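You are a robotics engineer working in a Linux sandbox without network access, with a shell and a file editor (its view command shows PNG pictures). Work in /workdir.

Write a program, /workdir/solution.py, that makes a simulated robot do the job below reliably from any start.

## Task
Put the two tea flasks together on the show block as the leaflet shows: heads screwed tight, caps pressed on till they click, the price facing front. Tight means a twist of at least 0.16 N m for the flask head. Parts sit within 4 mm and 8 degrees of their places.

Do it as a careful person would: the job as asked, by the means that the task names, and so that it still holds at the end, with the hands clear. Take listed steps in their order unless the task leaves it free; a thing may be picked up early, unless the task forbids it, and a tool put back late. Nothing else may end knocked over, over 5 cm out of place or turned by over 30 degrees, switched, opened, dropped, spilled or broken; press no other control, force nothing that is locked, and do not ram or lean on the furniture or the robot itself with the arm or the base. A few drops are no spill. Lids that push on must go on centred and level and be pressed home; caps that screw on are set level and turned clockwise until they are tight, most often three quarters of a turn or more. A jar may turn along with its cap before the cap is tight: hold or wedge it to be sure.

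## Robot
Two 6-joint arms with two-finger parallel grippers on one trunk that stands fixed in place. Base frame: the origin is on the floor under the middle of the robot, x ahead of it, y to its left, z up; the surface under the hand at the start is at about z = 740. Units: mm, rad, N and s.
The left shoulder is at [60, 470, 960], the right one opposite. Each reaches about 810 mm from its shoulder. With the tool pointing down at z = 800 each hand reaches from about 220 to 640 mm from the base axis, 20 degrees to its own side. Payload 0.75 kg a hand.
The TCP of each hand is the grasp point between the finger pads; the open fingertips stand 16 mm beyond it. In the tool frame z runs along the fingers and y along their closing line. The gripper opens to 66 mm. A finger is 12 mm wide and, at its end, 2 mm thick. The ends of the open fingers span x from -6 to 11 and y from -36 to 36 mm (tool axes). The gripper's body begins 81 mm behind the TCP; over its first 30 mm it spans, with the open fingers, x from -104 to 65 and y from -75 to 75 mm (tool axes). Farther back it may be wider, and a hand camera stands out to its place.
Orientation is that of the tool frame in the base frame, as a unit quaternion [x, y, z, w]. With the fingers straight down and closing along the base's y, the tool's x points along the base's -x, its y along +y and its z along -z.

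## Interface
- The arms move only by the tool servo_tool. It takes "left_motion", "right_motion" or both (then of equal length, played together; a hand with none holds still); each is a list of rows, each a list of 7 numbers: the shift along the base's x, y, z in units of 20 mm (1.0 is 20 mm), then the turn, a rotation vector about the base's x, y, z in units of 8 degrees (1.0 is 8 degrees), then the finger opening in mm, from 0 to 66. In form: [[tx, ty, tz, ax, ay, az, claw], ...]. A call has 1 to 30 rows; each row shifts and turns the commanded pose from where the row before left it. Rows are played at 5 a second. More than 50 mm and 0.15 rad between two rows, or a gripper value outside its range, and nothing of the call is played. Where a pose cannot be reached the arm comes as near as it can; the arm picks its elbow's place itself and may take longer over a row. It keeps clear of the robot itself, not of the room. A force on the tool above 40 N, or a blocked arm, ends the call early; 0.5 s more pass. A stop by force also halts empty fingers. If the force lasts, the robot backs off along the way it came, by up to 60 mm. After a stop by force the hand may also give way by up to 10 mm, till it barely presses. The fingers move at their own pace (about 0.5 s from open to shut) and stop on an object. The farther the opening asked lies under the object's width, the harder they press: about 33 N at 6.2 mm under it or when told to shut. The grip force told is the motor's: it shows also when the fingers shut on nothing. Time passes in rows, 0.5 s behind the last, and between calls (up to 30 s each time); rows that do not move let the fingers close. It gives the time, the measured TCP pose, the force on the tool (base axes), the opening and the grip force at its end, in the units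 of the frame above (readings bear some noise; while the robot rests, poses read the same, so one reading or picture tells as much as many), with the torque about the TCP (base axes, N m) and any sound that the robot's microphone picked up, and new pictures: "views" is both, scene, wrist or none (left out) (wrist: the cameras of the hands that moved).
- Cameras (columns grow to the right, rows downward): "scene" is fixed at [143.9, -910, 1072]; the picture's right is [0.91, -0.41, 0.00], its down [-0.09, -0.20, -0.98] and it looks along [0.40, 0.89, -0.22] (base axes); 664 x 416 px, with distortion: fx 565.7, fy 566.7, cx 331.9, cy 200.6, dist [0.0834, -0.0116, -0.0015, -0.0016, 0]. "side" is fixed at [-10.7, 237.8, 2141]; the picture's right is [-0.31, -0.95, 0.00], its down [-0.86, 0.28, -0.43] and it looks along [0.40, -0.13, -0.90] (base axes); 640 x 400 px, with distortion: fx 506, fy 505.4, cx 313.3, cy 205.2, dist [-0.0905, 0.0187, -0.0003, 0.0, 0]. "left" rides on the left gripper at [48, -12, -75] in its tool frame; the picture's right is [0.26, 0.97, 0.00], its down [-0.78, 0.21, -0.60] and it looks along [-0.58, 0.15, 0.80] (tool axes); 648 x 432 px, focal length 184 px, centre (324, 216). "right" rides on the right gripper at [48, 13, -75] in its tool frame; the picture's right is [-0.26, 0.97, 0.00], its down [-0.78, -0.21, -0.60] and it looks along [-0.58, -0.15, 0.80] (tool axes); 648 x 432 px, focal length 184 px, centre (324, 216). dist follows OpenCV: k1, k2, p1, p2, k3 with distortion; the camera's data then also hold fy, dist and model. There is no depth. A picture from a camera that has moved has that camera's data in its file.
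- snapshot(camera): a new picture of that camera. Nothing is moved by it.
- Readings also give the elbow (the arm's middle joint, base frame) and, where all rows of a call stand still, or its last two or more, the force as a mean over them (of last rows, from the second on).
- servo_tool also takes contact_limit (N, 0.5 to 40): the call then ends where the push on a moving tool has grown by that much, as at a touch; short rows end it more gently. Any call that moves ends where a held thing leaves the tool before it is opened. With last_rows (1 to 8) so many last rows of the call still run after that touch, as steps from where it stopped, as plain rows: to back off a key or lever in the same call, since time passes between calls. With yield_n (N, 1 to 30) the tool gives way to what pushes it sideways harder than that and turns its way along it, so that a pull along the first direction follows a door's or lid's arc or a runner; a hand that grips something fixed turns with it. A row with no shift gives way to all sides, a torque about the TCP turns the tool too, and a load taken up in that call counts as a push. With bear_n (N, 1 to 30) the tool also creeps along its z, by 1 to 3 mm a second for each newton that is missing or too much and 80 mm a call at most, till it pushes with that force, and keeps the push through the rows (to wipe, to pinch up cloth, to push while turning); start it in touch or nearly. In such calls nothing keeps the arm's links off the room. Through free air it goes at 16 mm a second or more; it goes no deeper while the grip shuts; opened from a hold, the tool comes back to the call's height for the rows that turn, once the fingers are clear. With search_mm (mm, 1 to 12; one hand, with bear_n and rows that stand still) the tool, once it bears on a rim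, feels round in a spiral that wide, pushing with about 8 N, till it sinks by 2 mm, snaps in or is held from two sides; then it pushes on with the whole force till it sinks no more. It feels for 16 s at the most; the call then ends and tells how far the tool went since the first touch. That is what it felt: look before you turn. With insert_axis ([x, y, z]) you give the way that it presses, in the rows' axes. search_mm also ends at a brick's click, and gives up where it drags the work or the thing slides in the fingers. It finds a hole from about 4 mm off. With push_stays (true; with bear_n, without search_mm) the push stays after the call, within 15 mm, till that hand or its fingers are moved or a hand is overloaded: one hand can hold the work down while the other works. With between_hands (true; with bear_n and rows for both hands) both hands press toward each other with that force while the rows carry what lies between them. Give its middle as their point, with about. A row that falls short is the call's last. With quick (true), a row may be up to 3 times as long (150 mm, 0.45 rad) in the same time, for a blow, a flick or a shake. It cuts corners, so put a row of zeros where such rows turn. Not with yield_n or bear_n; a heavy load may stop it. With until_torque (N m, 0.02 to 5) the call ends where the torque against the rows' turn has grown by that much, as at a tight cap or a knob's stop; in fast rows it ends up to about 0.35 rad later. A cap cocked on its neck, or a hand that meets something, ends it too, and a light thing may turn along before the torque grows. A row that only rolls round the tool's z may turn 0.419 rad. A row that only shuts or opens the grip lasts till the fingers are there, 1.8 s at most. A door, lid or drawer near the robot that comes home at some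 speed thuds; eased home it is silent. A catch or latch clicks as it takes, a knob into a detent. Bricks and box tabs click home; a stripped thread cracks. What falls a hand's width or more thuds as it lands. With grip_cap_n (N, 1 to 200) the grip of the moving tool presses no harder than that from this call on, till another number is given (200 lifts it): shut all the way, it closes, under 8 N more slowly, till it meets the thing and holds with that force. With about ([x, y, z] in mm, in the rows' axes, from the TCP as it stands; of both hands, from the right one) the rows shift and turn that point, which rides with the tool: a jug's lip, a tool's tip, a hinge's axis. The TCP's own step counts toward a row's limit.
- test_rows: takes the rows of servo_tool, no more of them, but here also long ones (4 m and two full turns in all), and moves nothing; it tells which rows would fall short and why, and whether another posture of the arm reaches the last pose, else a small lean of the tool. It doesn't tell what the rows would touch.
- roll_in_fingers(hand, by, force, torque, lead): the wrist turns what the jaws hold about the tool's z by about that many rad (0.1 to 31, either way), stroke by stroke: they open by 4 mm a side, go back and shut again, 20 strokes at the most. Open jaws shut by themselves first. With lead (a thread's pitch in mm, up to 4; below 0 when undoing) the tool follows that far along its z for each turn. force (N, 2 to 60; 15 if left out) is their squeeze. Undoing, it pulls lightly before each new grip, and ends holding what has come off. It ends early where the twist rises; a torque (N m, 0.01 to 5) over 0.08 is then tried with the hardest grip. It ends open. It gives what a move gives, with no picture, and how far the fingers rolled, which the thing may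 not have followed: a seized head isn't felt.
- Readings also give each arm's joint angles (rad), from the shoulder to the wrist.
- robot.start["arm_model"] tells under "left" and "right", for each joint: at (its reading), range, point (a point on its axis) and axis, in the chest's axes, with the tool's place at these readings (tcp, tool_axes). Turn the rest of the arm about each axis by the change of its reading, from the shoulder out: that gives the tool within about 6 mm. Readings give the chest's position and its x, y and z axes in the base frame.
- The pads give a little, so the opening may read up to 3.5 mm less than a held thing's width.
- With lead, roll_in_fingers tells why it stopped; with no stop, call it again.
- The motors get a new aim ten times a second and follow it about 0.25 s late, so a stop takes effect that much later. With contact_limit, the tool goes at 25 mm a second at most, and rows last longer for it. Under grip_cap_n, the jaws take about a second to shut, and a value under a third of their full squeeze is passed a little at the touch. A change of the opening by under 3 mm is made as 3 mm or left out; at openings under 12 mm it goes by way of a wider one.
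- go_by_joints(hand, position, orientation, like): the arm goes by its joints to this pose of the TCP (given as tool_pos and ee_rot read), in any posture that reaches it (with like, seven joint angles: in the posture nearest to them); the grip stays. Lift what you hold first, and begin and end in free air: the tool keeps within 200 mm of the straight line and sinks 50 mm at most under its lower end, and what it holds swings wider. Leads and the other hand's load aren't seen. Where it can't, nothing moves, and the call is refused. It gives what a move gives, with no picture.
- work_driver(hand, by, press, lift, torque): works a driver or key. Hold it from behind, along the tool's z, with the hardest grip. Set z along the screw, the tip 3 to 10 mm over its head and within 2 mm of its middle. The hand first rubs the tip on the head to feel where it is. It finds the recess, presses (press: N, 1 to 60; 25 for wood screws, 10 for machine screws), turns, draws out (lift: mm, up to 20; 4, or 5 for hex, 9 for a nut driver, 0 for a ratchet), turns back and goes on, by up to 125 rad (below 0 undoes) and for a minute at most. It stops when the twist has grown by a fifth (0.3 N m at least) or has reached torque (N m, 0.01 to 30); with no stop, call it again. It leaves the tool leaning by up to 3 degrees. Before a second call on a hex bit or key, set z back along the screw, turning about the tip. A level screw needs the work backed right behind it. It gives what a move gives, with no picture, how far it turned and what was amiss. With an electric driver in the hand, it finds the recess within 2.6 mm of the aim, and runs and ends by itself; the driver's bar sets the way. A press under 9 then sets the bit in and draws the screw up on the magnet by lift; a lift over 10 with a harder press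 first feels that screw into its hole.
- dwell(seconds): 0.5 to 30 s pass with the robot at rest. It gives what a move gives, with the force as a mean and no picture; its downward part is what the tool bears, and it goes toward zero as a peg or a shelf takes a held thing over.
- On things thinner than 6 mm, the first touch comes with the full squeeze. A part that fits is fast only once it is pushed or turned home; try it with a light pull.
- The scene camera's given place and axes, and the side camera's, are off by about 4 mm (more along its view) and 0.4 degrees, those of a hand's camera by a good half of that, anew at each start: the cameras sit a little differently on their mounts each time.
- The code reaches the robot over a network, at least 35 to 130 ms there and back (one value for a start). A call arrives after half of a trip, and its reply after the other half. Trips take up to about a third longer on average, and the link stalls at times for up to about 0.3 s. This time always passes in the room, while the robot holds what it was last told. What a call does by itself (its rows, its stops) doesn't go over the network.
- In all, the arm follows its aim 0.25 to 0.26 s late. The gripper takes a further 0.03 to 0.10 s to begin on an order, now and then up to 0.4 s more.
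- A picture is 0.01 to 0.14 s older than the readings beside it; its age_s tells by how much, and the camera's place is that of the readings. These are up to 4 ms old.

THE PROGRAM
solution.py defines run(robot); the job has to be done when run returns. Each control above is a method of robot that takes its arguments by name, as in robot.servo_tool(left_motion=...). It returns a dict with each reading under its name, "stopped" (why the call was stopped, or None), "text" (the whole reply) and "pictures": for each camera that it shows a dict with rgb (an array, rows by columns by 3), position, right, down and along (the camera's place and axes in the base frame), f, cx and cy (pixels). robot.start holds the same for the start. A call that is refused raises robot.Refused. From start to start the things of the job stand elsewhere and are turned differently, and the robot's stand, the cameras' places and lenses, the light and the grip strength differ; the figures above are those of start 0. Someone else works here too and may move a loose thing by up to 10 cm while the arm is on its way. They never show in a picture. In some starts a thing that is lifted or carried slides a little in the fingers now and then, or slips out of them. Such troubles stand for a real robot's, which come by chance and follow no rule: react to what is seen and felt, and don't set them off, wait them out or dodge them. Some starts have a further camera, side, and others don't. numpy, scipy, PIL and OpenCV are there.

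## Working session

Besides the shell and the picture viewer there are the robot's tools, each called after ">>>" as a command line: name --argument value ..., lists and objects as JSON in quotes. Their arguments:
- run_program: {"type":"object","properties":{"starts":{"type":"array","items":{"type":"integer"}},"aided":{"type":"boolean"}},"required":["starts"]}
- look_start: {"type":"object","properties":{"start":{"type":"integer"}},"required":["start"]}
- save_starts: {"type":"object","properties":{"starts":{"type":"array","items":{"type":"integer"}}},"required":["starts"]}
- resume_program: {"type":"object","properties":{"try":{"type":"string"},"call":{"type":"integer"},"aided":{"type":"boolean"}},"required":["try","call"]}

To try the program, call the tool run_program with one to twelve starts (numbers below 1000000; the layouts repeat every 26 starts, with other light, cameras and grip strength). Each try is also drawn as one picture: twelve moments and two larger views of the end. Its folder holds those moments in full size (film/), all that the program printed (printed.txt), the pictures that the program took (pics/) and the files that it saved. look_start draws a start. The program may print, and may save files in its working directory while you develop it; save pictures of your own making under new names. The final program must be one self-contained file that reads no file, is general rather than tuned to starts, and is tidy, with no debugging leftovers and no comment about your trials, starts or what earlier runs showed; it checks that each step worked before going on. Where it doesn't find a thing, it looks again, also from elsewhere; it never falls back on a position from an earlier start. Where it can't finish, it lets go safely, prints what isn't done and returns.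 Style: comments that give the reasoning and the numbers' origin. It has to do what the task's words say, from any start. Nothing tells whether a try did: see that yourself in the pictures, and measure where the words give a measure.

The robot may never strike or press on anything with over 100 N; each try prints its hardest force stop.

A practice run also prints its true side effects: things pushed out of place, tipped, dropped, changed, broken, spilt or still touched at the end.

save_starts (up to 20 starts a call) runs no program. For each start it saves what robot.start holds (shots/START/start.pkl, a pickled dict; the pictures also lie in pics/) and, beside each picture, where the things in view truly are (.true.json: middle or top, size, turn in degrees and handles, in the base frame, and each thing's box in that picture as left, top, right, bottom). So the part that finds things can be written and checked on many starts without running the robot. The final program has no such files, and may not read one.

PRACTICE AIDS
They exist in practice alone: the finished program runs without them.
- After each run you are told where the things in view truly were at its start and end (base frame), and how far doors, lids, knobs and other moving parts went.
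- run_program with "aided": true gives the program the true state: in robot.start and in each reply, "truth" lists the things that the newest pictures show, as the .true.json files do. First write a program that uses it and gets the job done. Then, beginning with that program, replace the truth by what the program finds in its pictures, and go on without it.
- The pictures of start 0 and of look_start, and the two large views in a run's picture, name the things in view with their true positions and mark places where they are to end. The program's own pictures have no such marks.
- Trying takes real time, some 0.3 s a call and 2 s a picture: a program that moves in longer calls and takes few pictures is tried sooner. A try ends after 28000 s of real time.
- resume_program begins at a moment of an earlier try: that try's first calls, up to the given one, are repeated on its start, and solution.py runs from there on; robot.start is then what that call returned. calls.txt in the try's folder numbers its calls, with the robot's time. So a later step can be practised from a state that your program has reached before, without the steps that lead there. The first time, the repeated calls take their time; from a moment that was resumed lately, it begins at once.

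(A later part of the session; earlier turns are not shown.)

View /workdir/tmp/m.png

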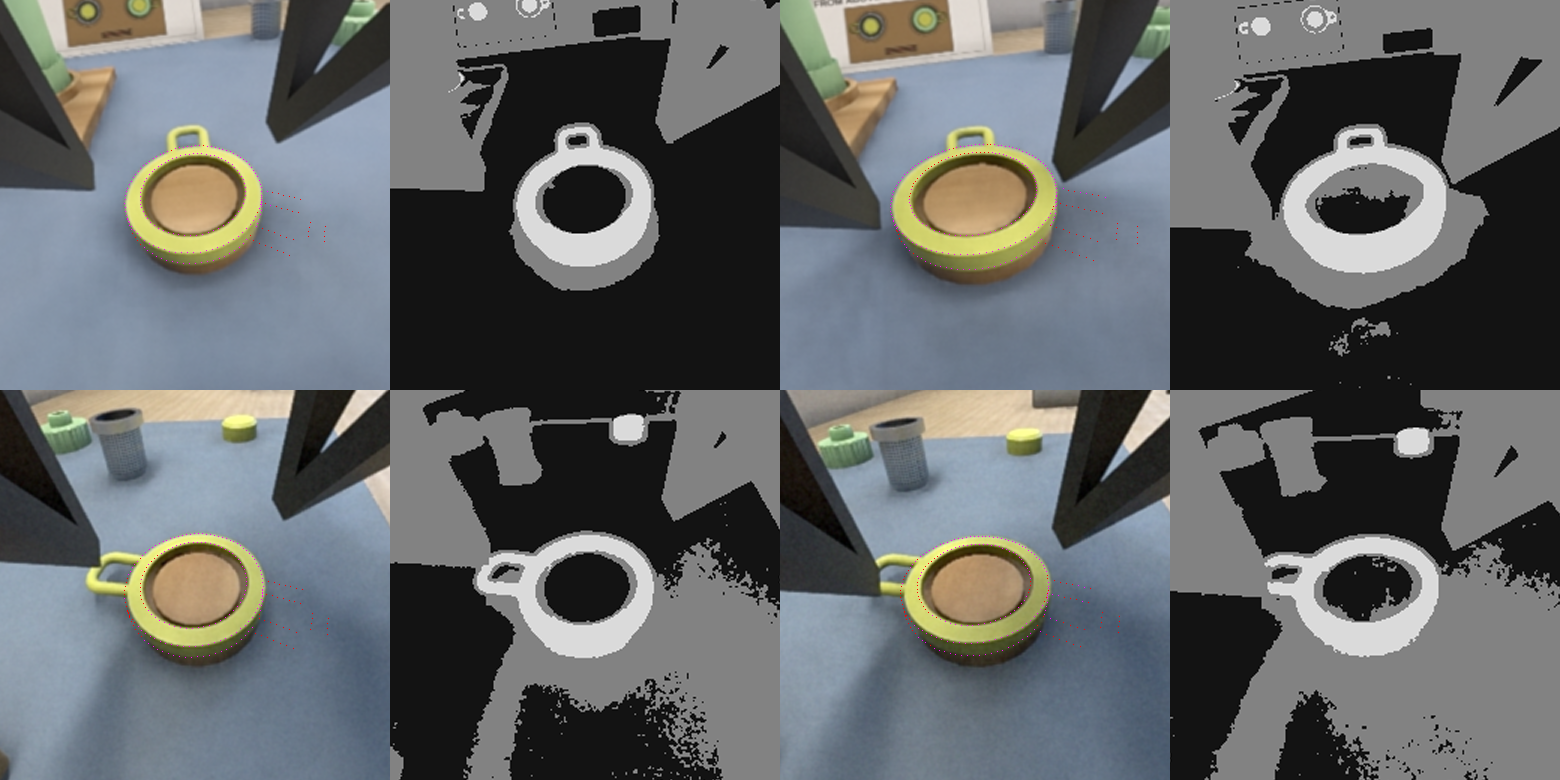

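```bash
cd /workdir; wc src/*.py; cat src/a_geom.py src/b_vision.py
```

```text
   91   266  2020 src/a_geom.py
  296  2093 16172 src/b_vision.py
  107   824  6355 src/c_kit.py
  340  2511 18380 src/d_arm.py
  154  1072  8270 src/e_find.py
  212  1559 12058 src/f_room.py
  236  1463 11613 src/g_hands.py
  431  2516 21459 src/h_job.py
 1867 12304 96327 total
import collections
import contextlib
import copy
import functools
import itertools

import cv2
import numpy as np
from scipy.spatial import ConvexHull
from scipy.spatial.transform import Rotation

# ----------------------------------------------------------------------------
# Poses are 4 x 4 matrices, lengths are mm.
# ----------------------------------------------------------------------------
EX, EY, EZ = np.eye(3)
DEG = np.pi / 180


def unit(v):
    v = np.asarray(v, float)
    return v / np.maximum(np.linalg.norm(v, axis=-1, keepdims=True), 1e-9)


def rot(vector):
    return Rotation.from_rotvec(vector).as_matrix()


def rotvec(matrix):
    return Rotation.from_matrix(matrix[:3, :3]).as_rotvec()


def pose(t=(0, 0, 0), R=np.eye(3)):
    T = np.eye(4)
    T[:3, :3], T[:3, 3] = R, t
    return T


def inv(T):
    return pose(-T[:3, :3].T @ T[:3, 3], T[:3, :3].T)


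def apply(T, points):
    return np.asarray(points, float) @ T[:3, :3].T + T[:3, 3]


def shifted(T, by):
    return pose(T[:3, 3] + by, T[:3, :3])


def turned(T, vector, about):
    R = rot(vector)
    return pose(R @ (T[:3, 3] - about) + about, R @ T[:3, :3])


def angle_between(a, b):
    return np.arccos(np.clip(unit(a) @ unit(b), -1, 1))


def wrap(angle):
    return (angle + np.pi) % (2 * np.pi) - np.pi


def heading(vector):
    return np.arctan2(vector[1], vector[0])


def twist(T, origin):
    """The shift and the turn that lead from the pose origin to the pose T."""
    return np.r_[T[:3, 3] - origin[:3, 3], rotvec(T[:3, :3] @ origin[:3, :3].T)]


def moved(T, by):
    return pose(T[:3, 3] + by[:3], rot(by[3:]) @ T[:3, :3])


def spin(angle):
    return pose(R=rot(angle * EZ))


def spun_like(T, model):
    """The pose T, turned about its own z to be as like the model as it can."""
    M = T[:3, :3].T @ model[:3, :3]
    return T @ spin(np.arctan2(M[1, 0] - M[0, 1], M[0, 0] + M[1, 1]))


def levelled(T, z):
    return spun_like(pose(np.r_[T[:2, 3], z]), T)


def lean(T):
    return angle_between(T[:3, 2], EZ)


# ----------------------------------------------------------------------------
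# Shapes: what hides what, and which edges a camera should see.
# ----------------------------------------------------------------------------
class Shape:
    """Tubes (round the own z), convex solids and thin rods, with the edges worth matching.

    step is the direction in log-RGB in which the colour changes from the shape to
    whatever lies behind its outline; None where that can go either way.
    """

    def __init__(self, tubes=(), solids=(), rods=(), circles=(), lines=(), flanks=None, step=None):
        self.tubes = list(tubes)                # (inner radius, outer radius, low z, high z)
        self.rods = [(np.asarray(a, float), np.asarray(b, float), radius) for a, b, radius in rods]
        self.solids = [np.asarray(s, float) for s in solids] + [prism(*rod) for rod in self.rods]
        self.planes = [np.unique(ConvexHull(s).equations.round(5), axis=0) for s in self.solids]
        self.circles = list(circles)            # (radius, z)
        self.lines = [np.asarray(line, float) for line in lines]
        self.flanks = [t[1:] for t in self.tubes] if flanks is None else list(flanks)
        self.step = np.zeros(3) if step is None else unit(step)
        corners = [box((-r, r), (-r, r), (low, high)) for _, r, low, high in self.tubes] + self.solids + self.lines
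        self.bounds = np.array([np.vstack(corners).min(0), np.vstack(corners).max(0)])

    def edges(self, eye, spacing):
        """Points and tangents of the edges; the flanks of tubes and rods depend on the eye."""
        points, tangents, lines = [], [], list(self.lines)
        for radius, z in self.circles:
            points.append(circle(radius, z, max(24, int(2 * np.pi * radius / spacing))))
            tangents.append(np.cross(EZ, points[-1]) / radius)
        for radius, low, high in self.flanks:
            if np.hypot(*eye[:2]) > 1.05 * radius:
                for a in heading(eye) + np.array([-1, 1]) * np.arccos(radius / np.hypot(*eye[:2])):
                    x, y = radius * np.cos(a), radius * np.sin(a)
                    lines.append(np.array([[x, y, low], [x, y, high]]))
        for a, b, radius in self.rods:
            lines += [np.array([a, b]) + side * radius * unit(np.cross(b - a, eye - a)) for side in (1, -1)]
        for a, b in lines:
            n = max(2, int(np.linalg.norm(b - a) / spacing))
            points.append(a + (b - a) * ((np.arange(n) + 0.5) / n)[:, None])
            tangents.append(np.tile(unit(b - a), (n, 1)))
        return (np.vstack(points), np.vstack(tangents)) if points else (np.zeros((0, 3)),) * 2

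    def hides(self, points, eye, slack=0.2):
        """Whether the way from each point to the eye runs through the shape, shrunk by slack."""
        way = eye - points
        hidden = np.zeros(len(points), bool)
        with np.errstate(divide='ignore', invalid='ignore'):
            a = (way[:, :2] ** 2).sum(1)
            mid = -(points[:, :2] * way[:, :2]).sum(1) / a
            nearest = (points[:, :2] ** 2).sum(1) - a * mid ** 2
            for inner, outer, low, high in self.tubes:
                t0, t1 = (low + slack - points[:, 2]) / way[:, 2], (high - slack - points[:, 2]) / way[:, 2]
                half = np.sqrt(((outer - slack) ** 2 - nearest) / a)
                enter = np.maximum(np.maximum(np.minimum(t0, t1), mid - half), 0)
                leave = np.minimum(np.minimum(np.maximum(t0, t1), mid + half), 1)
                bore = np.sqrt(((inner + slack) ** 2 - nearest) / a) if inner else np.nan
                hidden |= (enter < leave) & ~((enter > mid - bore) & (leave < mid + bore))
            for planes in self.planes:
                height, rate = points @ planes[:, :3].T + planes[:, 3] + slack, way @ planes[:, :3].T
                t = -height / np.where(rate == 0, 1e-12, rate)
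                hidden |= np.where(rate < 0, t, 0).max(1).clip(0) < np.where(rate >= 0, t, 1).min(1).clip(None, 1)
        return hidden

    def distance(self, points):
        """How far the points are from the shape; negative inside."""
        r, z = np.hypot(points[:, 0], points[:, 1]), points[:, 2]
        nearest = np.full(len(points), np.inf)
        for inner, outer, low, high in self.tubes:
            dr, dz = np.maximum(r - outer, inner - r) if inner else r - outer, np.maximum(low - z, z - high)
            nearest = np.minimum(nearest, np.hypot(dr.clip(0), dz.clip(0)) + np.maximum(dr, dz).clip(None, 0))
        for planes in self.planes:
            nearest = np.minimum(nearest, (points @ planes[:, :3].T + planes[:, 3]).max(1))
        return nearest

    def skin(self, spacing):
        """Points spread over the outside of the shape."""
        points = []
        for _, outer, low, high in self.tubes:
            for z in np.linspace(low, high, 2 + int((high - low) / spacing)):
                points.append(circle(outer, z, 4 + int(2 * np.pi * outer / spacing)))
        for corners in self.solids:
            for a, b, c in corners[ConvexHull(corners).simplices]:
                n = 1 + int(2 * max(np.linalg.norm([a - b, b - c, c - a], axis=1)) / spacing)
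                points.append([(i * a + j * b + (n - i - j) * c) / n for i in range(n + 1) for j in range(n + 1 - i)])
        points = np.vstack(self.solids + points)
        first = np.unique(np.round(points / spacing), axis=0, return_index=True)[1]
        return points[np.union1d(first, np.arange(sum(len(s) for s in self.solids)))]


def circle(radius, z, n):
    a = np.linspace(0, 2 * np.pi, n, endpoint=False)
    return np.c_[radius * np.cos(a), radius * np.sin(a), z + 0 * a]


def prism(a, b, radius):
    rim = Rotation.align_vectors([b - a], [EZ])[0].apply(circle(radius, 0, 8))
    return np.vstack([a + rim, b + rim])


def box(x, y, z):
    return np.array(list(itertools.product(x, y, z)), float)


def loop(corners):
    corners = list(corners)
    return list(zip(corners, corners[1:] + corners[:1]))


def outline(x, y, z):
    return loop([(x[0], y[0], z), (x[1], y[0], z), (x[1], y[1], z), (x[0], y[1], z)])


class Body:
    def __init__(self, shape, T):
        self.shape, self.T = shape, T

    def hides(self, points, eye, slack=0.2):
        local = np.linalg.inv(self.T)
        points, eye = apply(local, points), apply(local, eye)
        # Only lines of sight that pass the shape's bounding ball need the full test.
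        middle, radius = self.shape.bounds.mean(0), np.linalg.norm(np.ptp(self.shape.bounds, axis=0)) / 2
        hidden = np.linalg.norm(np.cross(unit(points - eye), middle - eye), axis=1) < radius + abs(slack)
        if hidden.any():
            hidden[hidden] = self.shape.hides(points[hidden], eye, slack)
        return hidden

    def distance(self, points, cap):
        """Distances of the points from the body, worked out only where they are under cap."""
        local = apply(inv(self.T), points)
        near = ((local > self.shape.bounds[0] - cap) & (local < self.shape.bounds[1] + cap)).all(1)
        result = np.full(len(points), float(cap))
        result[near] = self.shape.distance(local[near]).clip(None, cap)
        return result


class Picture:
    """One camera picture; T is the camera's pose (right, down, along) as far as it is known."""

    def __init__(self, data):
        self.rgb = cv2.GaussianBlur(np.asarray(data['rgb'], np.float32), (0, 0), 0.6)
        # In logarithms a shadow shifts all three colours alike and exposure drops out.
        self.log = np.log(self.rgb + 12)
        axes = Rotation.from_matrix(np.array([data['right'], data['down'], data['along']]).T)
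        self.T = pose(data['position'], axes.as_matrix())
        self.f = np.array([data['f'], data.get('fy', data['f'])])
        self.centre = np.array([data['cx'], data['cy']]) - 0.5      # counted from the first pixel's middle
        self.dist = data.get('dist')
        self.size = np.array(self.rgb.shape[1::-1])
        self.screens, self.other_arm = [], []   # the robot's bodies in the way; the first ride with this camera

    @property
    def eye(self):
        return self.T[:3, 3]

    def project(self, points):
        p = apply(inv(self.T), points)
        xy = p[..., :2] / np.maximum(p[..., 2:], 1e-3)
        if self.dist is not None:
            k1, k2, p1, p2, k3 = self.dist
            xy = xy.clip(-1.2, 1.2)             # the lens polynomial folds back far outside the picture
            x, y = xy[..., 0], xy[..., 1]
            r2 = x * x + y * y
            gain = 1 + r2 * (k1 + r2 * (k2 + r2 * k3))
            xy = np.stack([x * gain + 2 * p1 * x * y + p2 * (r2 + 2 * x * x),
                           y * gain + 2 * p2 * x * y + p1 * (r2 + 2 * y * y)], -1)
        return xy * self.f + self.centre

    def shows(self, uv, margin=3):
        return ((uv > margin) & (uv < self.size - 1 - margin)).all(-1)

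    def sees(self, points, things=(), slack=-0.5):
        """Whether the points are in the picture, and behind neither the robot nor the things."""
        seen = self.shows(self.project(points))
        for body in self.screens:
            seen[seen] = ~body.hides(apply(inv(self.T), points[seen]), np.zeros(3), min(slack, -1.0))
        for body in [*things, *self.other_arm]:
            seen[seen] = ~body.hides(points[seen], self.eye, slack)
        return seen

    def at(self, image, uv):
        flat = np.asarray(uv, np.float32).reshape(-1, 2)
        pad = np.zeros((1000 - len(flat) % 1000, 2), np.float32)    # remap wants a 2-D map of modest size
        grid = np.vstack([flat, pad]).reshape(-1, 1000, 2)
        out = cv2.remap(image, grid, None, cv2.INTER_LINEAR, borderMode=cv2.BORDER_REPLICATE)
        return out.reshape(-1, *image.shape[2:])[:len(flat)].reshape(*np.shape(uv)[:-1], *image.shape[2:])


class Edges:
    """The edges of some bodies that a picture should show, and the colour steps found across them."""

    def __init__(self, picture, bodies, others, reach, outlines_only=False, gap_px=3.0):
        self.picture, eye = picture, picture.eye
        points, tangents, steps, owners = [], [], [], []
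        for k, body in enumerate(bodies):
            local = apply(np.linalg.inv(body.T), eye)
            p, t = body.shape.edges(local, max(1.0, gap_px * np.linalg.norm(local) / picture.f[0]))
            # An edge with the shape on just one side of it is part of the outline.
            side, far = 0.8 * unit(np.cross(t, p - local)), local + 3 * (p - local)
            inside = (body.shape.hides(far + 3 * side, local, 0).astype(int)
                      - body.shape.hides(far - 3 * side, local, 0))
            if not (body.shape.tubes or body.shape.solids):
                inside[:] = 1                   # bare lines are listed with the inside on their left
            keep = (inside != 0) if outlines_only else np.ones(len(p), bool)
            points.append(apply(body.T, p[keep]))
            tangents.append(t[keep] @ body.T[:3, :3].T)
            steps.append(inside[keep, None] * body.shape.step * np.linalg.det(body.T))
            owners.append(np.full(keep.sum(), k))
        points, tangents, steps, owners = (np.concatenate(a) for a in (points, tangents, steps, owners))
        seen = picture.sees(points, others)
        for body in bodies:
            seen[seen] = ~body.hides(points[seen], eye)
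        self.points, self.steps, self.owners = points[seen], steps[seen], owners[seen]
        self.uv = picture.project(self.points)
        along = unit(picture.project(self.points + 0.1 * tangents[seen]) - self.uv)
        self.normals = np.c_[-along[:, 1], along[:, 0]]
        self.search(along, reach)

    def search(self, along, reach):
        """Up to six colour steps within reach of each point, to a fraction of a pixel."""
        picture = self.picture
        s = np.arange(-reach - 2, reach + 2.1, 0.5 if reach < 8 else 1.0)
        k = int(round(1 / (s[1] - s[0])))
        uv = self.uv[:, None] + s[:, None] * self.normals[:, None]
        profile = sum(picture.at(picture.rgb, uv + d * along[:, None]) for d in (-1.2, 0, 1.2)) / 3
        # Differences of the plain values put an edge where it is; dividing by the brightness
        # a little farther off on both sides weighs it the same in light and in shade.
        level = cv2.blur(profile, (6 * k + 1, 1))[:, k:-k] + 12 if len(uv) else profile[:, k:-k]
        change = (profile[:, 2 * k:] - profile[:, :-2 * k]) / level
        signed = self.steps.any(1)[:, None]
        strength = np.where(signed, (change * self.steps[:, None]).sum(2), np.linalg.norm(change, axis=2))
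        before, here, after = strength[:, :-2], strength[:, 1:-1], strength[:, 2:]
        peak = (here > before) & (here >= after) & (here > 0.02) & picture.shows(uv[:, k + 1:-k - 1], 1)
        place = s[k + 1:-k - 1] + (after - before) / np.maximum(2 * here - before - after, 1e-6) / (2 * k)
        best = np.argsort(-np.where(peak, here, 0), axis=1)[:, :6]
        self.offsets = np.take_along_axis(place, best, 1)
        found = np.take_along_axis(np.where(peak, here, 0), best, 1)
        self.weights = found ** 2 / (found ** 2 + 0.1 ** 2)     # grain stays under 0.05, true edges pass 0.1

    def shift(self, move):
        return ((self.picture.project(apply(move, self.points)) - self.uv) * self.normals).sum(1)

    def pull(self, shift, sigma):
        """How sure each point is to have its edge nearby, and how far off that lies (pixels)."""
        miss = self.offsets - shift[:, None]
        vote = self.weights * np.exp(-0.5 * (miss / sigma) ** 2)
        total = vote.sum(1)
        return total / (total + 0.15), (vote * miss).sum(1) / np.maximum(total, 1e-9)

    def support(self, shift=0.0, sigma=1.0):
        miss = self.offsets - np.reshape(shift, (-1, 1))
        return (self.weights * np.exp(-0.5 * (miss / sigma) ** 2)).max(1, initial=0)


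def freedom(shift=(0, 0, 0), turn=(0, 0, 0), axes=np.eye(3)):
    """One column (shift, turn) for each way that a thing may be off, scaled to one sigma (mm, degrees)."""
    B = np.zeros((6, 6))
    B[:3, :3], B[3:, 3:] = axes * np.broadcast_to(shift, 3), axes * np.broadcast_to(turn, 3) * DEG
    return B[:, B.any(0)]


class Fit:
    """The rigid move that lays the bodies' edges on those in the pictures.

    stages are (search reach in pixels, outlines only). Each stage shares every point out
    among the steps found near it, with a window that narrows from round to round.
    """

    def __init__(self, pictures, bodies, others, about, free, stages=((6, False), (3, False)), start=None):
        def move(a):
            twist = free @ a
            return shifted(turned(np.eye(4), twist[3:], about), twist[:3])

        a = np.zeros(free.shape[1]) if start is None else np.array(start, float)
        for reach, outlines_only in stages:
            placed = [Body(b.shape, move(a) @ b.T) for b in bodies]
            self.edges = [Edges(p, placed, others, reach, outlines_only) for p in pictures]
            back = inv(move(a))
            shifts = [e.shift(np.eye(4)) for e in self.edges]
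            slopes = [np.stack([e.shift(move(a + 0.01 * d) @ back) / 0.01 for d in np.eye(len(a))], 1)
                      for e in self.edges]
            for sigma in np.geomspace(reach / 2, max(0.6, reach / 10), 8):
                info, gradient = np.eye(len(a)), -a
                for e, shift, J in zip(self.edges, shifts, slopes):
                    sure, miss = e.pull(shift, sigma)
                    # Neighbouring points err together, so each counts as if twice as noisy.
                    w = sure / (2 * sigma) ** 2
                    info, gradient = info + (J.T * w) @ J, gradient + J.T @ (w * miss)
                a = a + np.linalg.solve(info, gradient)
                shifts = [e.shift(move(a) @ back) for e in self.edges]
        self.move, self.a, self.doubt = move(a), a, np.linalg.inv(info)
        self.covariance = free @ self.doubt @ free.T
        self.supports = [e.support(shift) for e, shift in zip(self.edges, shifts)]
        self.count = sum(len(s) for s in self.supports)
        self.total = sum(s.sum() for s in self.supports)
        self.support = self.total / max(self.count, 1)
```

```bash
cd /workdir; cat src/c_kit.py src/d_arm.py
```

```text
# ----------------------------------------------------------------------------
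# The kit. All sizes were measured in close-up pictures. Places are given in the
# kit's own frame: on the floor under the middle of the show block, x away from
# the robot, y to its left. Where that frame lies is found anew in every run.
# ----------------------------------------------------------------------------
TABLE_TOP, BOARD_TOP, BLOCK_TOP = 740.0, 748.0, 758.3
BOARD_X, BOARD_Y = (-192.3, 146.2), (-429.3, 429.3)
BLOCK_X, BLOCK_Y = (-62.3, 62.3), (-115.0, 115.0)
SEATS = {1: (15.6, 60.1, BLOCK_TOP), -1: (15.6, -60.1, BLOCK_TOP)}      # by side: 1 is left, -1 is right
SLOT = (-44.2, 0.0, BLOCK_TOP)
STANDS = {1: (-102.5, 175.0, BOARD_TOP), -1: (-102.5, -175.0, BOARD_TOP)}
HOLDER = (-147.5, 0.0, BOARD_TOP)

# The board is blue and all around it is wood, which gives its outline a known colour step.
BOARD = Body(Shape(solids=[box(BOARD_X, BOARD_Y, (-1, 0))], lines=outline(BOARD_X, BOARD_Y, 0), step=(1, 0, -1)),
             pose((0, 0, BOARD_TOP)))
BLOCK = Body(Shape(solids=[box(BLOCK_X, BLOCK_Y, (BOARD_TOP, BLOCK_TOP))], step=(-1, 0, 1),
                   lines=outline(BLOCK_X, BLOCK_Y, BOARD_TOP) + outline(BLOCK_X, BLOCK_Y, BLOCK_TOP)), pose())
SEAT = Shape(tubes=[(32.1, 36.5, 0, 8.5)], circles=[(r, z) for r in (32.1, 36.5) for z in (0.1, 8.5)])
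SLOT_WALLS = Shape(solids=[box((2.1 * s, 7 * s), (-33.5, 33.5), (0, 10.2)) for s in (1, -1)]
                   + [box((-7, 7), (29.5 * s, 33.5 * s), (0, 10.2)) for s in (1, -1)],
                   lines=outline((-7, 7), (-33.5, 33.5), 0.1) + outline((-2.1, 2.1), (-29.5, 29.5), 10.2))
SHOW_BLOCK = [BLOCK, Body(SLOT_WALLS, pose(SLOT))] + [Body(SEAT, pose(place)) for place in SEATS.values()]

TABLE = Body(Shape(solids=[box((-900, 900), (-1200, 1200), (600, TABLE_TOP)),
                           box(BOARD_X, BOARD_Y, (TABLE_TOP, BOARD_TOP - 1))]), pose())
LEAFLET = Body(Shape(lines=loop([(161, 210, 746), (161, -210, 746), (305, -210, 1005), (305, 210, 1005)]),
                     step=(-1, -1, -1)), pose())
FITTINGS = [Body(Shape(solids=[box((-5, 5), (-21, 21), (0, 9))]), pose(HOLDER))]
FITTINGS += [Body(Shape(tubes=[(0, 25, 0, 7.5), (0, 17, 0, 13)]), pose(place)) for place in STANDS.values()]


def easel(margin):
    """The leaflet and its easel as an obstacle."""
    profile = (157 - margin, 740), (157 - margin, 748), (303 - margin, 1010), (330, 1010), (400, 740)
    return Shape(solids=[[(x, y, z) for x, z in profile for y in (-210 - margin, 210 + margin)]])


class Kind:
    """A sort of part. Its frame is at the middle of its underside, z up when it stands as it should."""

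    def __init__(self, name, shape, width, grip_height, grip_force, round_=True):
        self.name, self.shape, self.round = name, shape, round_
        self.width, self.grip_height, self.grip_force = width, grip_height, grip_force
        self.height = shape.bounds[1, 2]
        self.skin = shape.skin(8)
        points = np.random.default_rng(0).uniform(*shape.bounds, (4000, 3))
        self.inside = points[shape.distance(points) < 0][:150]


BOOT = Kind('boot', Shape(tubes=[(27.6, 29.4, 1.5, 25.7), (0, 28, 0, 3)], flanks=[(29.4, 1.5, 25.7)],
                          circles=[(29.4, 25.7), (27.6, 25.7), (29, 0.5)]), 58.8, 21, 12)
FLASK = Kind('flask', Shape(tubes=[(0, 26, 3.4, 106), (0, 22.6, 0, 3.4), (0, 23.6, 106, 112), (17.9, 19.5, 112, 130)],
                            flanks=[(26, 3.4, 106), (19.5, 119, 129)],
                            circles=[(25, 1.1), (23.6, 112), (17.9, 130), (19.5, 130)]), 52, 70, 25)
LOOP = Kind('loop', Shape(rods=[((27, 8.3 * s, 3.1), (41, 8.9 * s, 3.1), 2.4) for s in (1, -1)]
                          + [((46.7, -4, 3.1), (46.7, 4, 3.1), 2.4)]), 22, 4, 0, round_=False)
RING = Kind('carry ring', Shape(tubes=[(21.2, 27.3, 0, 6)], rods=LOOP.shape.rods,
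                                circles=[(27.3, 6), (21.2, 6), (27.3, 0.1)]), 54.6, 4, 12, round_=False)
STRAINER = Kind('strainer', Shape(tubes=[(0, 16.2, 4, 42), (0, 12.5, 0, 4), (15.1, 20.1, 42, 50)],
                                  flanks=[(16.2, 5, 42), (20.1, 42, 50)],
                                  circles=[(20.1, 50), (15.1, 50), (20.1, 42), (14.9, 1.3)]), 40.2, 48.5, 12)
HEAD = Kind('head', Shape(tubes=[(0, 25.85, 0, 23.5), (6.4, 10.7, 23.5, 36.6)],
                          circles=[(25.85, 0.1), (25.85, 23.5), (10.7, 36.6), (6.4, 36.6)]), 51.7, 14, 30)
CAP = Kind('cap', Shape(tubes=[(0, 17.05, 0, 14.3), (0, 14.2, 14.3, 18)], flanks=[(17.05, 0, 14.3)],
                        circles=[(17.05, 0.1), (17.05, 14.3), (14.2, 18)]), 34.1, 11, 20)
SIGN_X, SIGN_Y = (-1.5, 1.5), (-29, 29)
PRICE_LABEL = loop([(-1.6, -27.1, 11.5), (-1.6, 27.1, 11.5), (-1.6, 27.1, 45.9), (-1.6, -27.1, 45.9)])  # on the front only
SIGN = Kind('price sign', Shape(solids=[box(SIGN_X, SIGN_Y, (0, 48))],
                                lines=PRICE_LABEL + outline(SIGN_X, SIGN_Y, 48) + outline(SIGN_X, SIGN_Y, 0.1)
                                + [((x, y, 0), (x, y, 48)) for x in SIGN_X for y in SIGN_Y]),
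            58, 36, 6, round_=False)


# In the leaflet's order: what each part goes on (None: the block), how high over that one's
# underside it ends, and how far it sinks from where it can first touch.
STACK = {BOOT: (None, 1.7, 6.8), FLASK: (BOOT, 4.0, 21.7), RING: (FLASK, 112.0, 17.6), STRAINER: (FLASK, 87.6, 42.0),
         HEAD: (FLASK, 124.0, 13.6), CAP: (HEAD, 26.3, 10.3), SIGN: (None, 1.7, 11.3)}
HEAD_TRAVEL, CAP_TRAVEL = 4.5, 1.8      # how much farther they sink till screwed tight and clicked on
PITCH = 3.0


class Part(Body):
    def __init__(self, kind, side, colour, T=None):
        super().__init__(kind.shape, T)
        self.kind, self.side, self.colour = kind, side, colour
        self.name = {1: 'left ', -1: 'right ', 0: ''}[side] + kind.name
        self.unplace()
        self.not_at = []                        # places where a closer look did not bear it out

    def unplace(self):
        self.placed = self.finished = self.tight = False
        self.sunk = 0.0

    def sink_to(self, depth):
        self.T, self.sunk = shifted(self.T, (self.sunk - depth) * EZ), depth

    def at(self, T):
        other = copy.copy(self)
        other.T = T
        return other

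    @property
    def middle(self):
        return apply(self.T, self.kind.height / 2 * EZ)


# ----------------------------------------------------------------------------
# The arm. Link lengths and ranges are those of robot.start["arm_model"]. Its
# third joint is locked; the other six are counted so that both arms are alike.
# ----------------------------------------------------------------------------
SHOULDER = np.array([60.0, 470.0, 960.0])
UPPER_ARM, FOREARM, HAND = np.array([59.55, 0.0, 300.0]), 300.0, 199.7
JOINTS = [0, 1, 3, 4, 5, 6]
JOINT_SIGNS = {1: np.array([-1, 1, 1, -1, 1, -1]), -1: np.ones(6)}
JOINT_RANGE = np.array([(-3.05, 3.05), (-1.81, 1.22), (0.04, 3.10), (-3.05, 3.05), (-1.83, 2.19), (-3.05, 3.05)])
WRIST_REACH = 596.0                 # from the shoulder; rows fall short from about 597 mm on
STIFFNESS = np.array([140, 235, 360, 42, 97, 40])      # N m / rad, from the force read against the joints' lag
LAG_LEARNING = np.array([0.3, 0.7, 0.7, 0, 0.5, 0])    # the share of a miss that is put down to the lag
DOWN = np.diag([-1.0, 1.0, -1.0])   # the tool with its fingers straight down
OPEN = 66.0
PAD = np.array([4.0, 0.0, 8.0])     # the middle of the pads' last 16 mm, in the tool frame


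def chain(q):
    """The tool's pose in the shoulder's frame, and each joint's axis and a point on it."""
    R, axes, frames = np.eye(3), [], []
    for angle, (i, j, k) in zip(q, [(0, 1, 2), (2, 0, 1), (2, 0, 1), (0, 1, 2), (2, 0, 1), (0, 1, 2)]):
        step = np.eye(3)
        step[i, i] = step[j, j] = np.cos(angle)
        step[j, i], step[i, j] = np.sin(angle), -np.sin(angle)
        axes.append(R[:, k])
        R = R @ step
        frames.append(R)
    elbow = frames[1] @ UPPER_ARM
    wrist = elbow + FOREARM * frames[2][:, 2]
    return pose(wrist + HAND * R[:, 2], R), np.array(axes), np.array([0 * elbow, 0 * elbow, elbow] + [wrist] * 3)


def jacobian(q, point=(0, 0, 0)):
    T, axes, origins = chain(q)
    return np.vstack([np.cross(axes, apply(T, point) - origins).T, axes.T])


def postures(T):
    """The two elbow-up postures that give this tool pose; none where it is too far or too near."""
    wrist, upper = T[:3, 3] - HAND * T[:3, 2], np.linalg.norm(UPPER_ARM)
    reach, crank = np.linalg.norm(wrist), np.arctan2(UPPER_ARM[0], UPPER_ARM[2])
    if not 150 < reach < WRIST_REACH:
        return []
    bend = np.arccos((reach ** 2 - upper ** 2 - FOREARM ** 2) / (2 * upper * FOREARM))
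    lean = (np.arctan2(np.hypot(*wrist[:2]), wrist[2])
            - np.arctan2(FOREARM * np.sin(bend), upper + FOREARM * np.cos(bend)))
    first = [heading(wrist), lean - crank, bend + crank]
    M = chain(first + [0, 0, 0])[0][:3, :3].T @ T[:3, :3]
    roll, pitch, spin = heading(M[:, 2]), np.arccos(M[2, 2].clip(-1, 1)), np.arctan2(M[2, 1], -M[2, 0])
    return [np.r_[first, roll, pitch, spin], np.r_[first, wrap(roll + np.pi), -pitch, wrap(spin + np.pi)]]


def usual_lag(q, way):
    """How far each joint's command leads it (rad) while it moves the given way: friction and sag, as measured."""
    T, axes, _ = chain(q)
    lever, hanging = np.sin(q[1] + 0.2), axes @ np.cross(T[:3, 2], -EZ)
    lag = way * np.array([2.4, 0, 7.5, 1.7, 4.4, 2.0]) - np.array([0, 0, 4, 17 * hanging[3], 11 * hanging[4], 0])
    lag[1] = 3 - 13.5 * lever if way[1] > 0 else -30 - 29 * lever
    return lag / 1000


def finger(gap, side, corners):
    return (np.array(corners, float) + [0, (gap - OPEN) / 2, 0]) * [1, side, 1]


def gripper(gap):
    """The gripper as an obstacle. Sizes are the robot's data sheet's, shared out as the pictures show."""
    blade = [(x, y, z) for xs, ys, z in (((0, 10), (33, 36), 16), ((-27, 32), (39, 55), -50),
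                                         ((-22, 26), (39, 75), -81)) for x in xs for y in ys]
    return Shape(solids=[finger(gap, 1, blade), finger(gap, -1, blade)])


PALM = Shape(solids=[box((-32, 32), (-75, 75), (-111, -81)), box((-104, -25), (-26, 26), (-140, -81)),
                     box((30, 68), (-28, 28), (-100, -68)), box((-38, 38), (-42, 42), (-225, -111))])
PALM_SKIN = PALM.skin(20)
LINK = Shape(tubes=[(0, 42, 0, 300)])


def finger_screen(gap):
    """What the fingers hide from their own camera."""
    blade = [(9.6, 33, 17), (0.5, 33, 17), (-25, 39.5, -48), (-17, 40, -85), (24, 41, -85), (30, 41, -50),
             (20, 39, -36), (9.6, 36, 17), (0.5, 36, 17), (-17, 62, -85), (24, 62, -85), (30, 62, -50),
             (20, 56, -30), (-19, 62, -55)]
    return Shape(solids=[finger(gap, 1, blade), finger(gap, -1, blade), box((-30, 22), (-75, 75), (-110, -74))])


def finger_edges(gap):
    """The dark fingers' outlines in the tool frame, which tell how the camera sits on the hand."""
    lines = [((-0.2, 33.0, 15.1), (-22.9, 39.3, -46.5)), ((8.6, 33.1, 16), (1.2, 33.1, 16)),
             ((18.2, 55.5, -29.5), (9.3, 34.9, 16.1)), ((-17.3, 40.5, -58), (-17.5, 40.6, -66))]
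    shape = Shape(lines=[finger(gap, 1, line) for line in lines], step=(1, 1, 1))
    return [Body(shape, np.diag([1.0, side, 1, 1])) for side in (1, -1)]


class Trouble(Exception):
    """A step went otherwise than planned; the job looks again and decides anew."""


class Stopped(Trouble):
    """A move was cut short."""


class Arm:
    """One arm, seen in the kit's frame.

    The readings are degrees off the truth, but a few constants explain that to half a millimetre:
    the joints' zeros, the shoulder's place and the camera's seat. A Kalman filter learns them from
    every picture that shows the board or the block.
    """

    # One sigma (rad, mm) of: six joint zeros; shift and turn of the shoulder and of the camera's seat;
    # and the shift and turn of the tool that all this leaves unexplained at any one place.
    DOUBT = np.r_[np.array([1.5, 1, 1, 4.5, 1, 2.5]) * DEG, 10, 10, 4, np.array([0.5, 0.5, 1]) * DEG,
                  1.6, 1.6, 3, np.full(3, 0.3 * DEG), np.full(3, 0.5), np.full(3, 0.15 * DEG)]

    def __init__(self, robot, side, kit):
        self.robot, self.side, self.name = robot, side, 'left' if side > 0 else 'right'
        self.shoulder = SHOULDER * [1, side, 1]
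        self.stand = inv(kit) @ pose(self.shoulder)
        self.seat = pose((47.7, -12.7 * side, -75.45),
                         Rotation.from_euler('ZYX', [90 - 14.85 * side, 0, -36.65], degrees=True).as_matrix())
        self.x, self.P = np.zeros(24), np.diag(self.DOUBT ** 2)
        self.way, self.extra_lag = np.ones(6), {1: np.zeros(6), -1: np.zeros(6)}
        self.opening, self.heard = OPEN, ''
        self.held = self.in_hand = self.board = None
        self.shunned = []                       # postures in which the present part gave trouble
        self.read(robot.start)
        self.commanded(self.q)

    # -- where things are ------------------------------------------------------

    def read(self, reply):
        self.reply, self.gap = reply, reply[self.name + '_finger_gap']
        self.heard += reply.get('heard', '')
        q = np.array(reply[self.name + '_joint angles'])[JOINTS] * JOINT_SIGNS[self.side]
        # Angles are told to 1 mrad only, the tool's place to 0.1 mm: let that sharpen them.
        J, miss = jacobian(q)[:3], reply[self.name + '_tool_pos'] - self.shoulder - chain(q)[0][:3, 3]
        self.q = q + J.T @ np.linalg.solve(J @ J.T + 300 ** 2 * np.eye(3), miss)

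    def base(self, x=None):
        return moved(self.stand, (self.x if x is None else x)[6:12])

    def tool(self, q=None, x=None):
        x = self.x if x is None else x
        return moved(self.base(x) @ chain((self.q if q is None else q) + x[:6])[0], x[18:])

    def mount(self, x=None):
        return self.seat @ moved(np.eye(4), (self.x if x is None else x)[12:18])

    def solve(self, T, near=None):
        """The readings at which the tool truly has the pose T: all of them, or the one nearest to a posture."""
        found = [q - self.x[:6] for q in postures(inv(self.base()) @ moved(T, -self.x[18:]))]
        found = [q for q in found if (q > JOINT_RANGE[:, 0] + 0.02).all() and (q < JOINT_RANGE[:, 1] - 0.02).all()]
        return found if near is None else min(found, key=lambda q: np.abs(q - near).sum(), default=None)

    def dislike(self, q):
        """The cost of a posture for being like those that have just given trouble."""
        return 2 * sum(np.abs(q - other).max() < 0.2 for other in self.shunned)

    def bodies(self):
        """The arm as an obstacle to sight and to the other arm."""
        joints = apply(self.base(), chain(self.q + self.x[:6])[2][1:4])
        links = [Body(LINK, pose(a, Rotation.align_vectors([b - a], [EZ])[0].as_matrix()))
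                 for a, b in zip(joints, joints[1:])]
        return links + [Body(PALM, self.tool()), Body(gripper(self.gap), self.tool())]

    # -- calibration -----------------------------------------------------------

    def learn(self, picture, camera, bodies, others, tries):
        """Update the constants from a picture of known bodies; camera(x) is its pose as they predict it.

        tries are (stages, start in sigmas along the most doubtful way); the first good fit ends them.
        """
        picture.T = camera(self.x)
        H = np.stack([twist(camera(self.x + 1e-3 * d), picture.T) for d in np.diag(self.DOUBT)], 1) / (1e-3 * self.DOUBT)
        # Sorted so that the first freedom is the one that moves the picture most, a turn counting at 200 mm.
        scale = np.repeat([1.0, 200.0], 3)
        spread, axes = np.linalg.eigh(H @ self.P @ H.T * np.outer(scale, scale))
        free = (axes * np.sqrt(spread))[:, ::-1] / scale[:, None]
        # The bodies moving one way is the camera moving the other.
        fits = (Fit([picture], bodies, others, picture.eye, -free, stages, start * np.eye(6)[0]) for stages, start in tries)
        _, fit = best_of(((f.total - f.a @ f.a / 4) / (f.count + 10), f) for f in fits)
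        if fit and fit.support > 0.42 and fit.a @ fit.a < 60:
            gain = self.P @ H.T @ np.linalg.inv(free).T
            step = gain @ fit.a
            self.x = self.x + step
            self.P = self.P - gain @ (np.eye(6) - fit.doubt) @ gain.T
            # Some doubt returns: for the curvature over a long step, and so that the filter never goes deaf.
            self.P += np.diag((0.02 * self.DOUBT) ** 2 + (0.02 * self.DOUBT * np.abs(step / self.DOUBT).max()) ** 2)
            picture.T = camera(self.x)
        return fit.support if fit else 0

    def locate(self, picture, landmarks, others, rough=False):
        """Place a picture from the hand's camera in the kit's frame by the landmarks in it."""
        self.x[18:], self.P[18:], self.P[:, 18:] = 0, 0, 0
        self.P[18:, 18:] = np.diag(self.DOUBT[18:] ** 2)
        sight = (picture, lambda x: self.tool(picture.q, x) @ self.mount(x), landmarks, others)
        if rough:
            self.learn(*sight, [(((50, True), (25, True), (10, True)), start) for start in (0, -1, 1, -2, 2)])
        picture.support = self.learn(*sight, [(((6, True), (3, False)), 0), (((20, True), (8, True), (3, False)), 0)])

    def snapshot(self, rough=False):
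        reply = self.call('snapshot', camera=self.name)
        picture = Picture(reply['pictures'][self.name])
        if rough:
            self.learn(picture, self.mount, finger_edges(self.gap), [],
                       [(((16, True), (6, True), (3, True)), start) for start in (0, -1, 1)])
        picture.q, picture.screens = self.q, [Body(finger_screen(self.gap), inv(self.mount()))]
        return picture

    # -- motion ----------------------------------------------------------------

    def call(self, control, **arguments):
        try:
            reply = getattr(self.robot, control)(**arguments)
        except self.robot.Refused as refusal:
            raise Trouble(f'{control} was refused: {refusal}')
        if self.name + '_joint angles' in reply:
            self.read(reply)
        return reply

    def commanded(self, q):
        """Rows count from the commanded pose, which no reading tells, so it is kept track of."""
        self.order, self.command, self.push = q, chain(q)[0], np.zeros(3)

    def jump(self, q):
        """Go by joints through free air; that sets the commanded pose exactly."""
        before, target, like = self.q, chain(q)[0], np.zeros(7)
        like[JOINTS] = q * JOINT_SIGNS[self.side]
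        self.call('go_by_joints', hand=self.name, position=(target[:3, 3] + self.shoulder).tolist(),
                  orientation=Rotation.from_matrix(target[:3, :3]).as_quat().tolist(), like=like.tolist())
        self.commanded(q)
        self.way = np.where(self.q >= before, 1.0, -1.0)

    def play(self, path, push=(0, 0, 0), free=True):
        """Lead the joints through the postures, a row each, while the pads come to push with the given force.

        The joints are springs with friction, so each is commanded ahead by its lag, and by the
        deflection that the push takes. In free air, what they still miss corrects the lags.
        """
        aim, moving, rows = self.q, np.zeros(6, bool), []
        pushes = np.linspace(self.push, push, len(path) + 1)[1:]
        waist = self.order[0] - aim[0]
        for k, (q, self.push) in enumerate(zip(path, pushes)):
            # A joint with next to nothing to do keeps its command, and so stays put in its friction.
            goes = (np.abs(q - aim) > 0.0005) | moving & ((q - aim) * self.way > 0)
            self.way, aim, moving = np.where(goes, np.sign(q - aim), self.way), np.where(goes, q, aim), moving | goes
            lag = usual_lag(aim, self.way) + np.where(self.way > 0, self.extra_lag[1], self.extra_lag[-1])
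            if moving[0]:                       # the waist is hardly damped: a sudden lead would make it coast
                lag[0] = waist = waist + (lag[0] - waist) / min(3, len(path) - k)
            self.order = np.where(moving, aim + lag, self.order)
            load = jacobian(aim + self.x[:6], PAD)[:3].T @ self.push / 1000
            target = chain(self.order + load / STIFFNESS)[0]
            step = twist(target, self.command)
            n = int(max(np.linalg.norm(step[:3]) / 48, np.linalg.norm(step[3:]) / 0.145)) + 1
            rows += [np.r_[step[:3] / 20 / n, step[3:] / (8 * DEG) / n, self.opening].tolist()] * n
            self.command = target
        for k in range(0, len(rows), 30):
            self.servo(rows[k:k + 30])
        if free:
            miss = np.where(moving, aim - self.q, 0).clip(-0.02, 0.02) * LAG_LEARNING
            for way, extra in self.extra_lag.items():
                extra[:] = (extra + miss * np.where(self.way == way, 1, 0.3)).clip(-0.03, 0.03)

    def servo(self, rows, **options):
        reply = self.call('servo_tool', **{self.name + '_motion': rows}, **options)
        cut_short = reply['stopped'] or next((key for key in reply if 'out of reach' in key), None)
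        if cut_short:
            self.commanded(self.q)              # after a stop the command is the measured pose
            raise Stopped(f'the {self.name} arm stopped: {cut_short}')

    def grip(self, opening, force=None):
        """Work the fingers while the arm's command stays as it is; a gentle grip takes a second to shut."""
        self.opening = float(np.clip(opening, 0, OPEN))
        row = [0] * 6 + [self.opening]
        self.servo([row]) if force is None else self.servo([row] * 3, grip_cap_n=force)

    def follow(self, poses, q=None):
        """Postures through the poses, going on from the posture q; None where the arm cannot follow."""
        q, path = self.q if q is None else q, []
        for T in poses:
            before, q = q, self.solve(T, q)
            if q is None or np.abs(q - before).max() > 0.5:
                return None
            path.append(q)
        return path

    def line(self, T, step=8.0, q=None):
        """Postures that lead the pads straight to where the pose T has them, slow at both ends."""
        origin = self.tool(q) @ pose(PAD)
        way = twist(T @ pose(PAD), origin)
        shares = eased(max(np.linalg.norm(way[:3]), 150 * np.linalg.norm(way[3:])) / step)
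        return self.follow([moved(origin, share * way) @ pose(-PAD) for share in shares], q)

    def glide(self, T, step=8.0, **options):
        self.play(self.sure(self.line(T, step)), **options)

    def sure(self, path):
        if path is None:
            raise Trouble(f'the {self.name} arm cannot go that way')
        return path

    def near(self, T, point, within, q=None):
        """Whether the given point of the tool is where the pose T has it; height and tilt matter least."""
        miss = apply(T, point) - apply(self.tool(q), point)
        turn = np.linalg.norm(twist(T, self.tool(q))[3:])
        return np.hypot(*miss[:2]) < within and abs(miss[2]) < 2 + within and turn < (0.7 + within) * DEG

    def settle(self, T, point=PAD, within=0.8):
        """Correct the pose. The wrist has little friction, so it takes up small misses alone; the
        big joints stop true only after a run-up, so for a larger miss the hand comes down anew.
        The wrist follows its command to half a degree only, which is why this can take a few goes."""
        weights = np.array([1, 1, 0.15, 35, 35, 35])
        for _ in range(4):
            if self.near(T, point, within):
                return
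            miss = np.r_[apply(T, point) - apply(self.tool(), point), twist(T, self.tool())[3:]]
            J = np.kron(np.eye(2), self.base()[:3, :3]) @ jacobian(self.q + self.x[:6], point)[:, 3:]
            J = J * weights[:, None]
            nudge = np.r_[0, 0, 0, np.linalg.solve(J.T @ J + 4 * np.eye(3), J.T @ (miss * weights))]
            if self.near(T, point, 0.8 * within, self.q + nudge):
                self.play([self.q + share * nudge for share in (0.5, 0.9, 1)], free=False)
            else:
                rise = self.sure(self.line(shifted(T, 8 * EZ), 3))
                self.play(rise + self.sure(self.line(T, 3, rise[-1])))


def eased(rows):
    """Shares of a way that takes this many rows at full speed; the slow end keeps the joints from coasting."""
    n = int(np.ceil(1.5 * rows)) + 1
    t = np.arange(1, n + 1) / n
    return t * t * (3 - 2 * t)


def swing(q0, q1, step=40.0):
    """Postures along the straight way in joint space."""
    longest = max(np.linalg.norm(jacobian(q) @ (q1 - q0) * np.repeat([1, 300], 3)) for q in (q0, (q0 + q1) / 2, q1))
    return [q0 + share * (q1 - q0) for share in eased(max(longest, 150 * np.abs(q1 - q0).max()) / step)]
```

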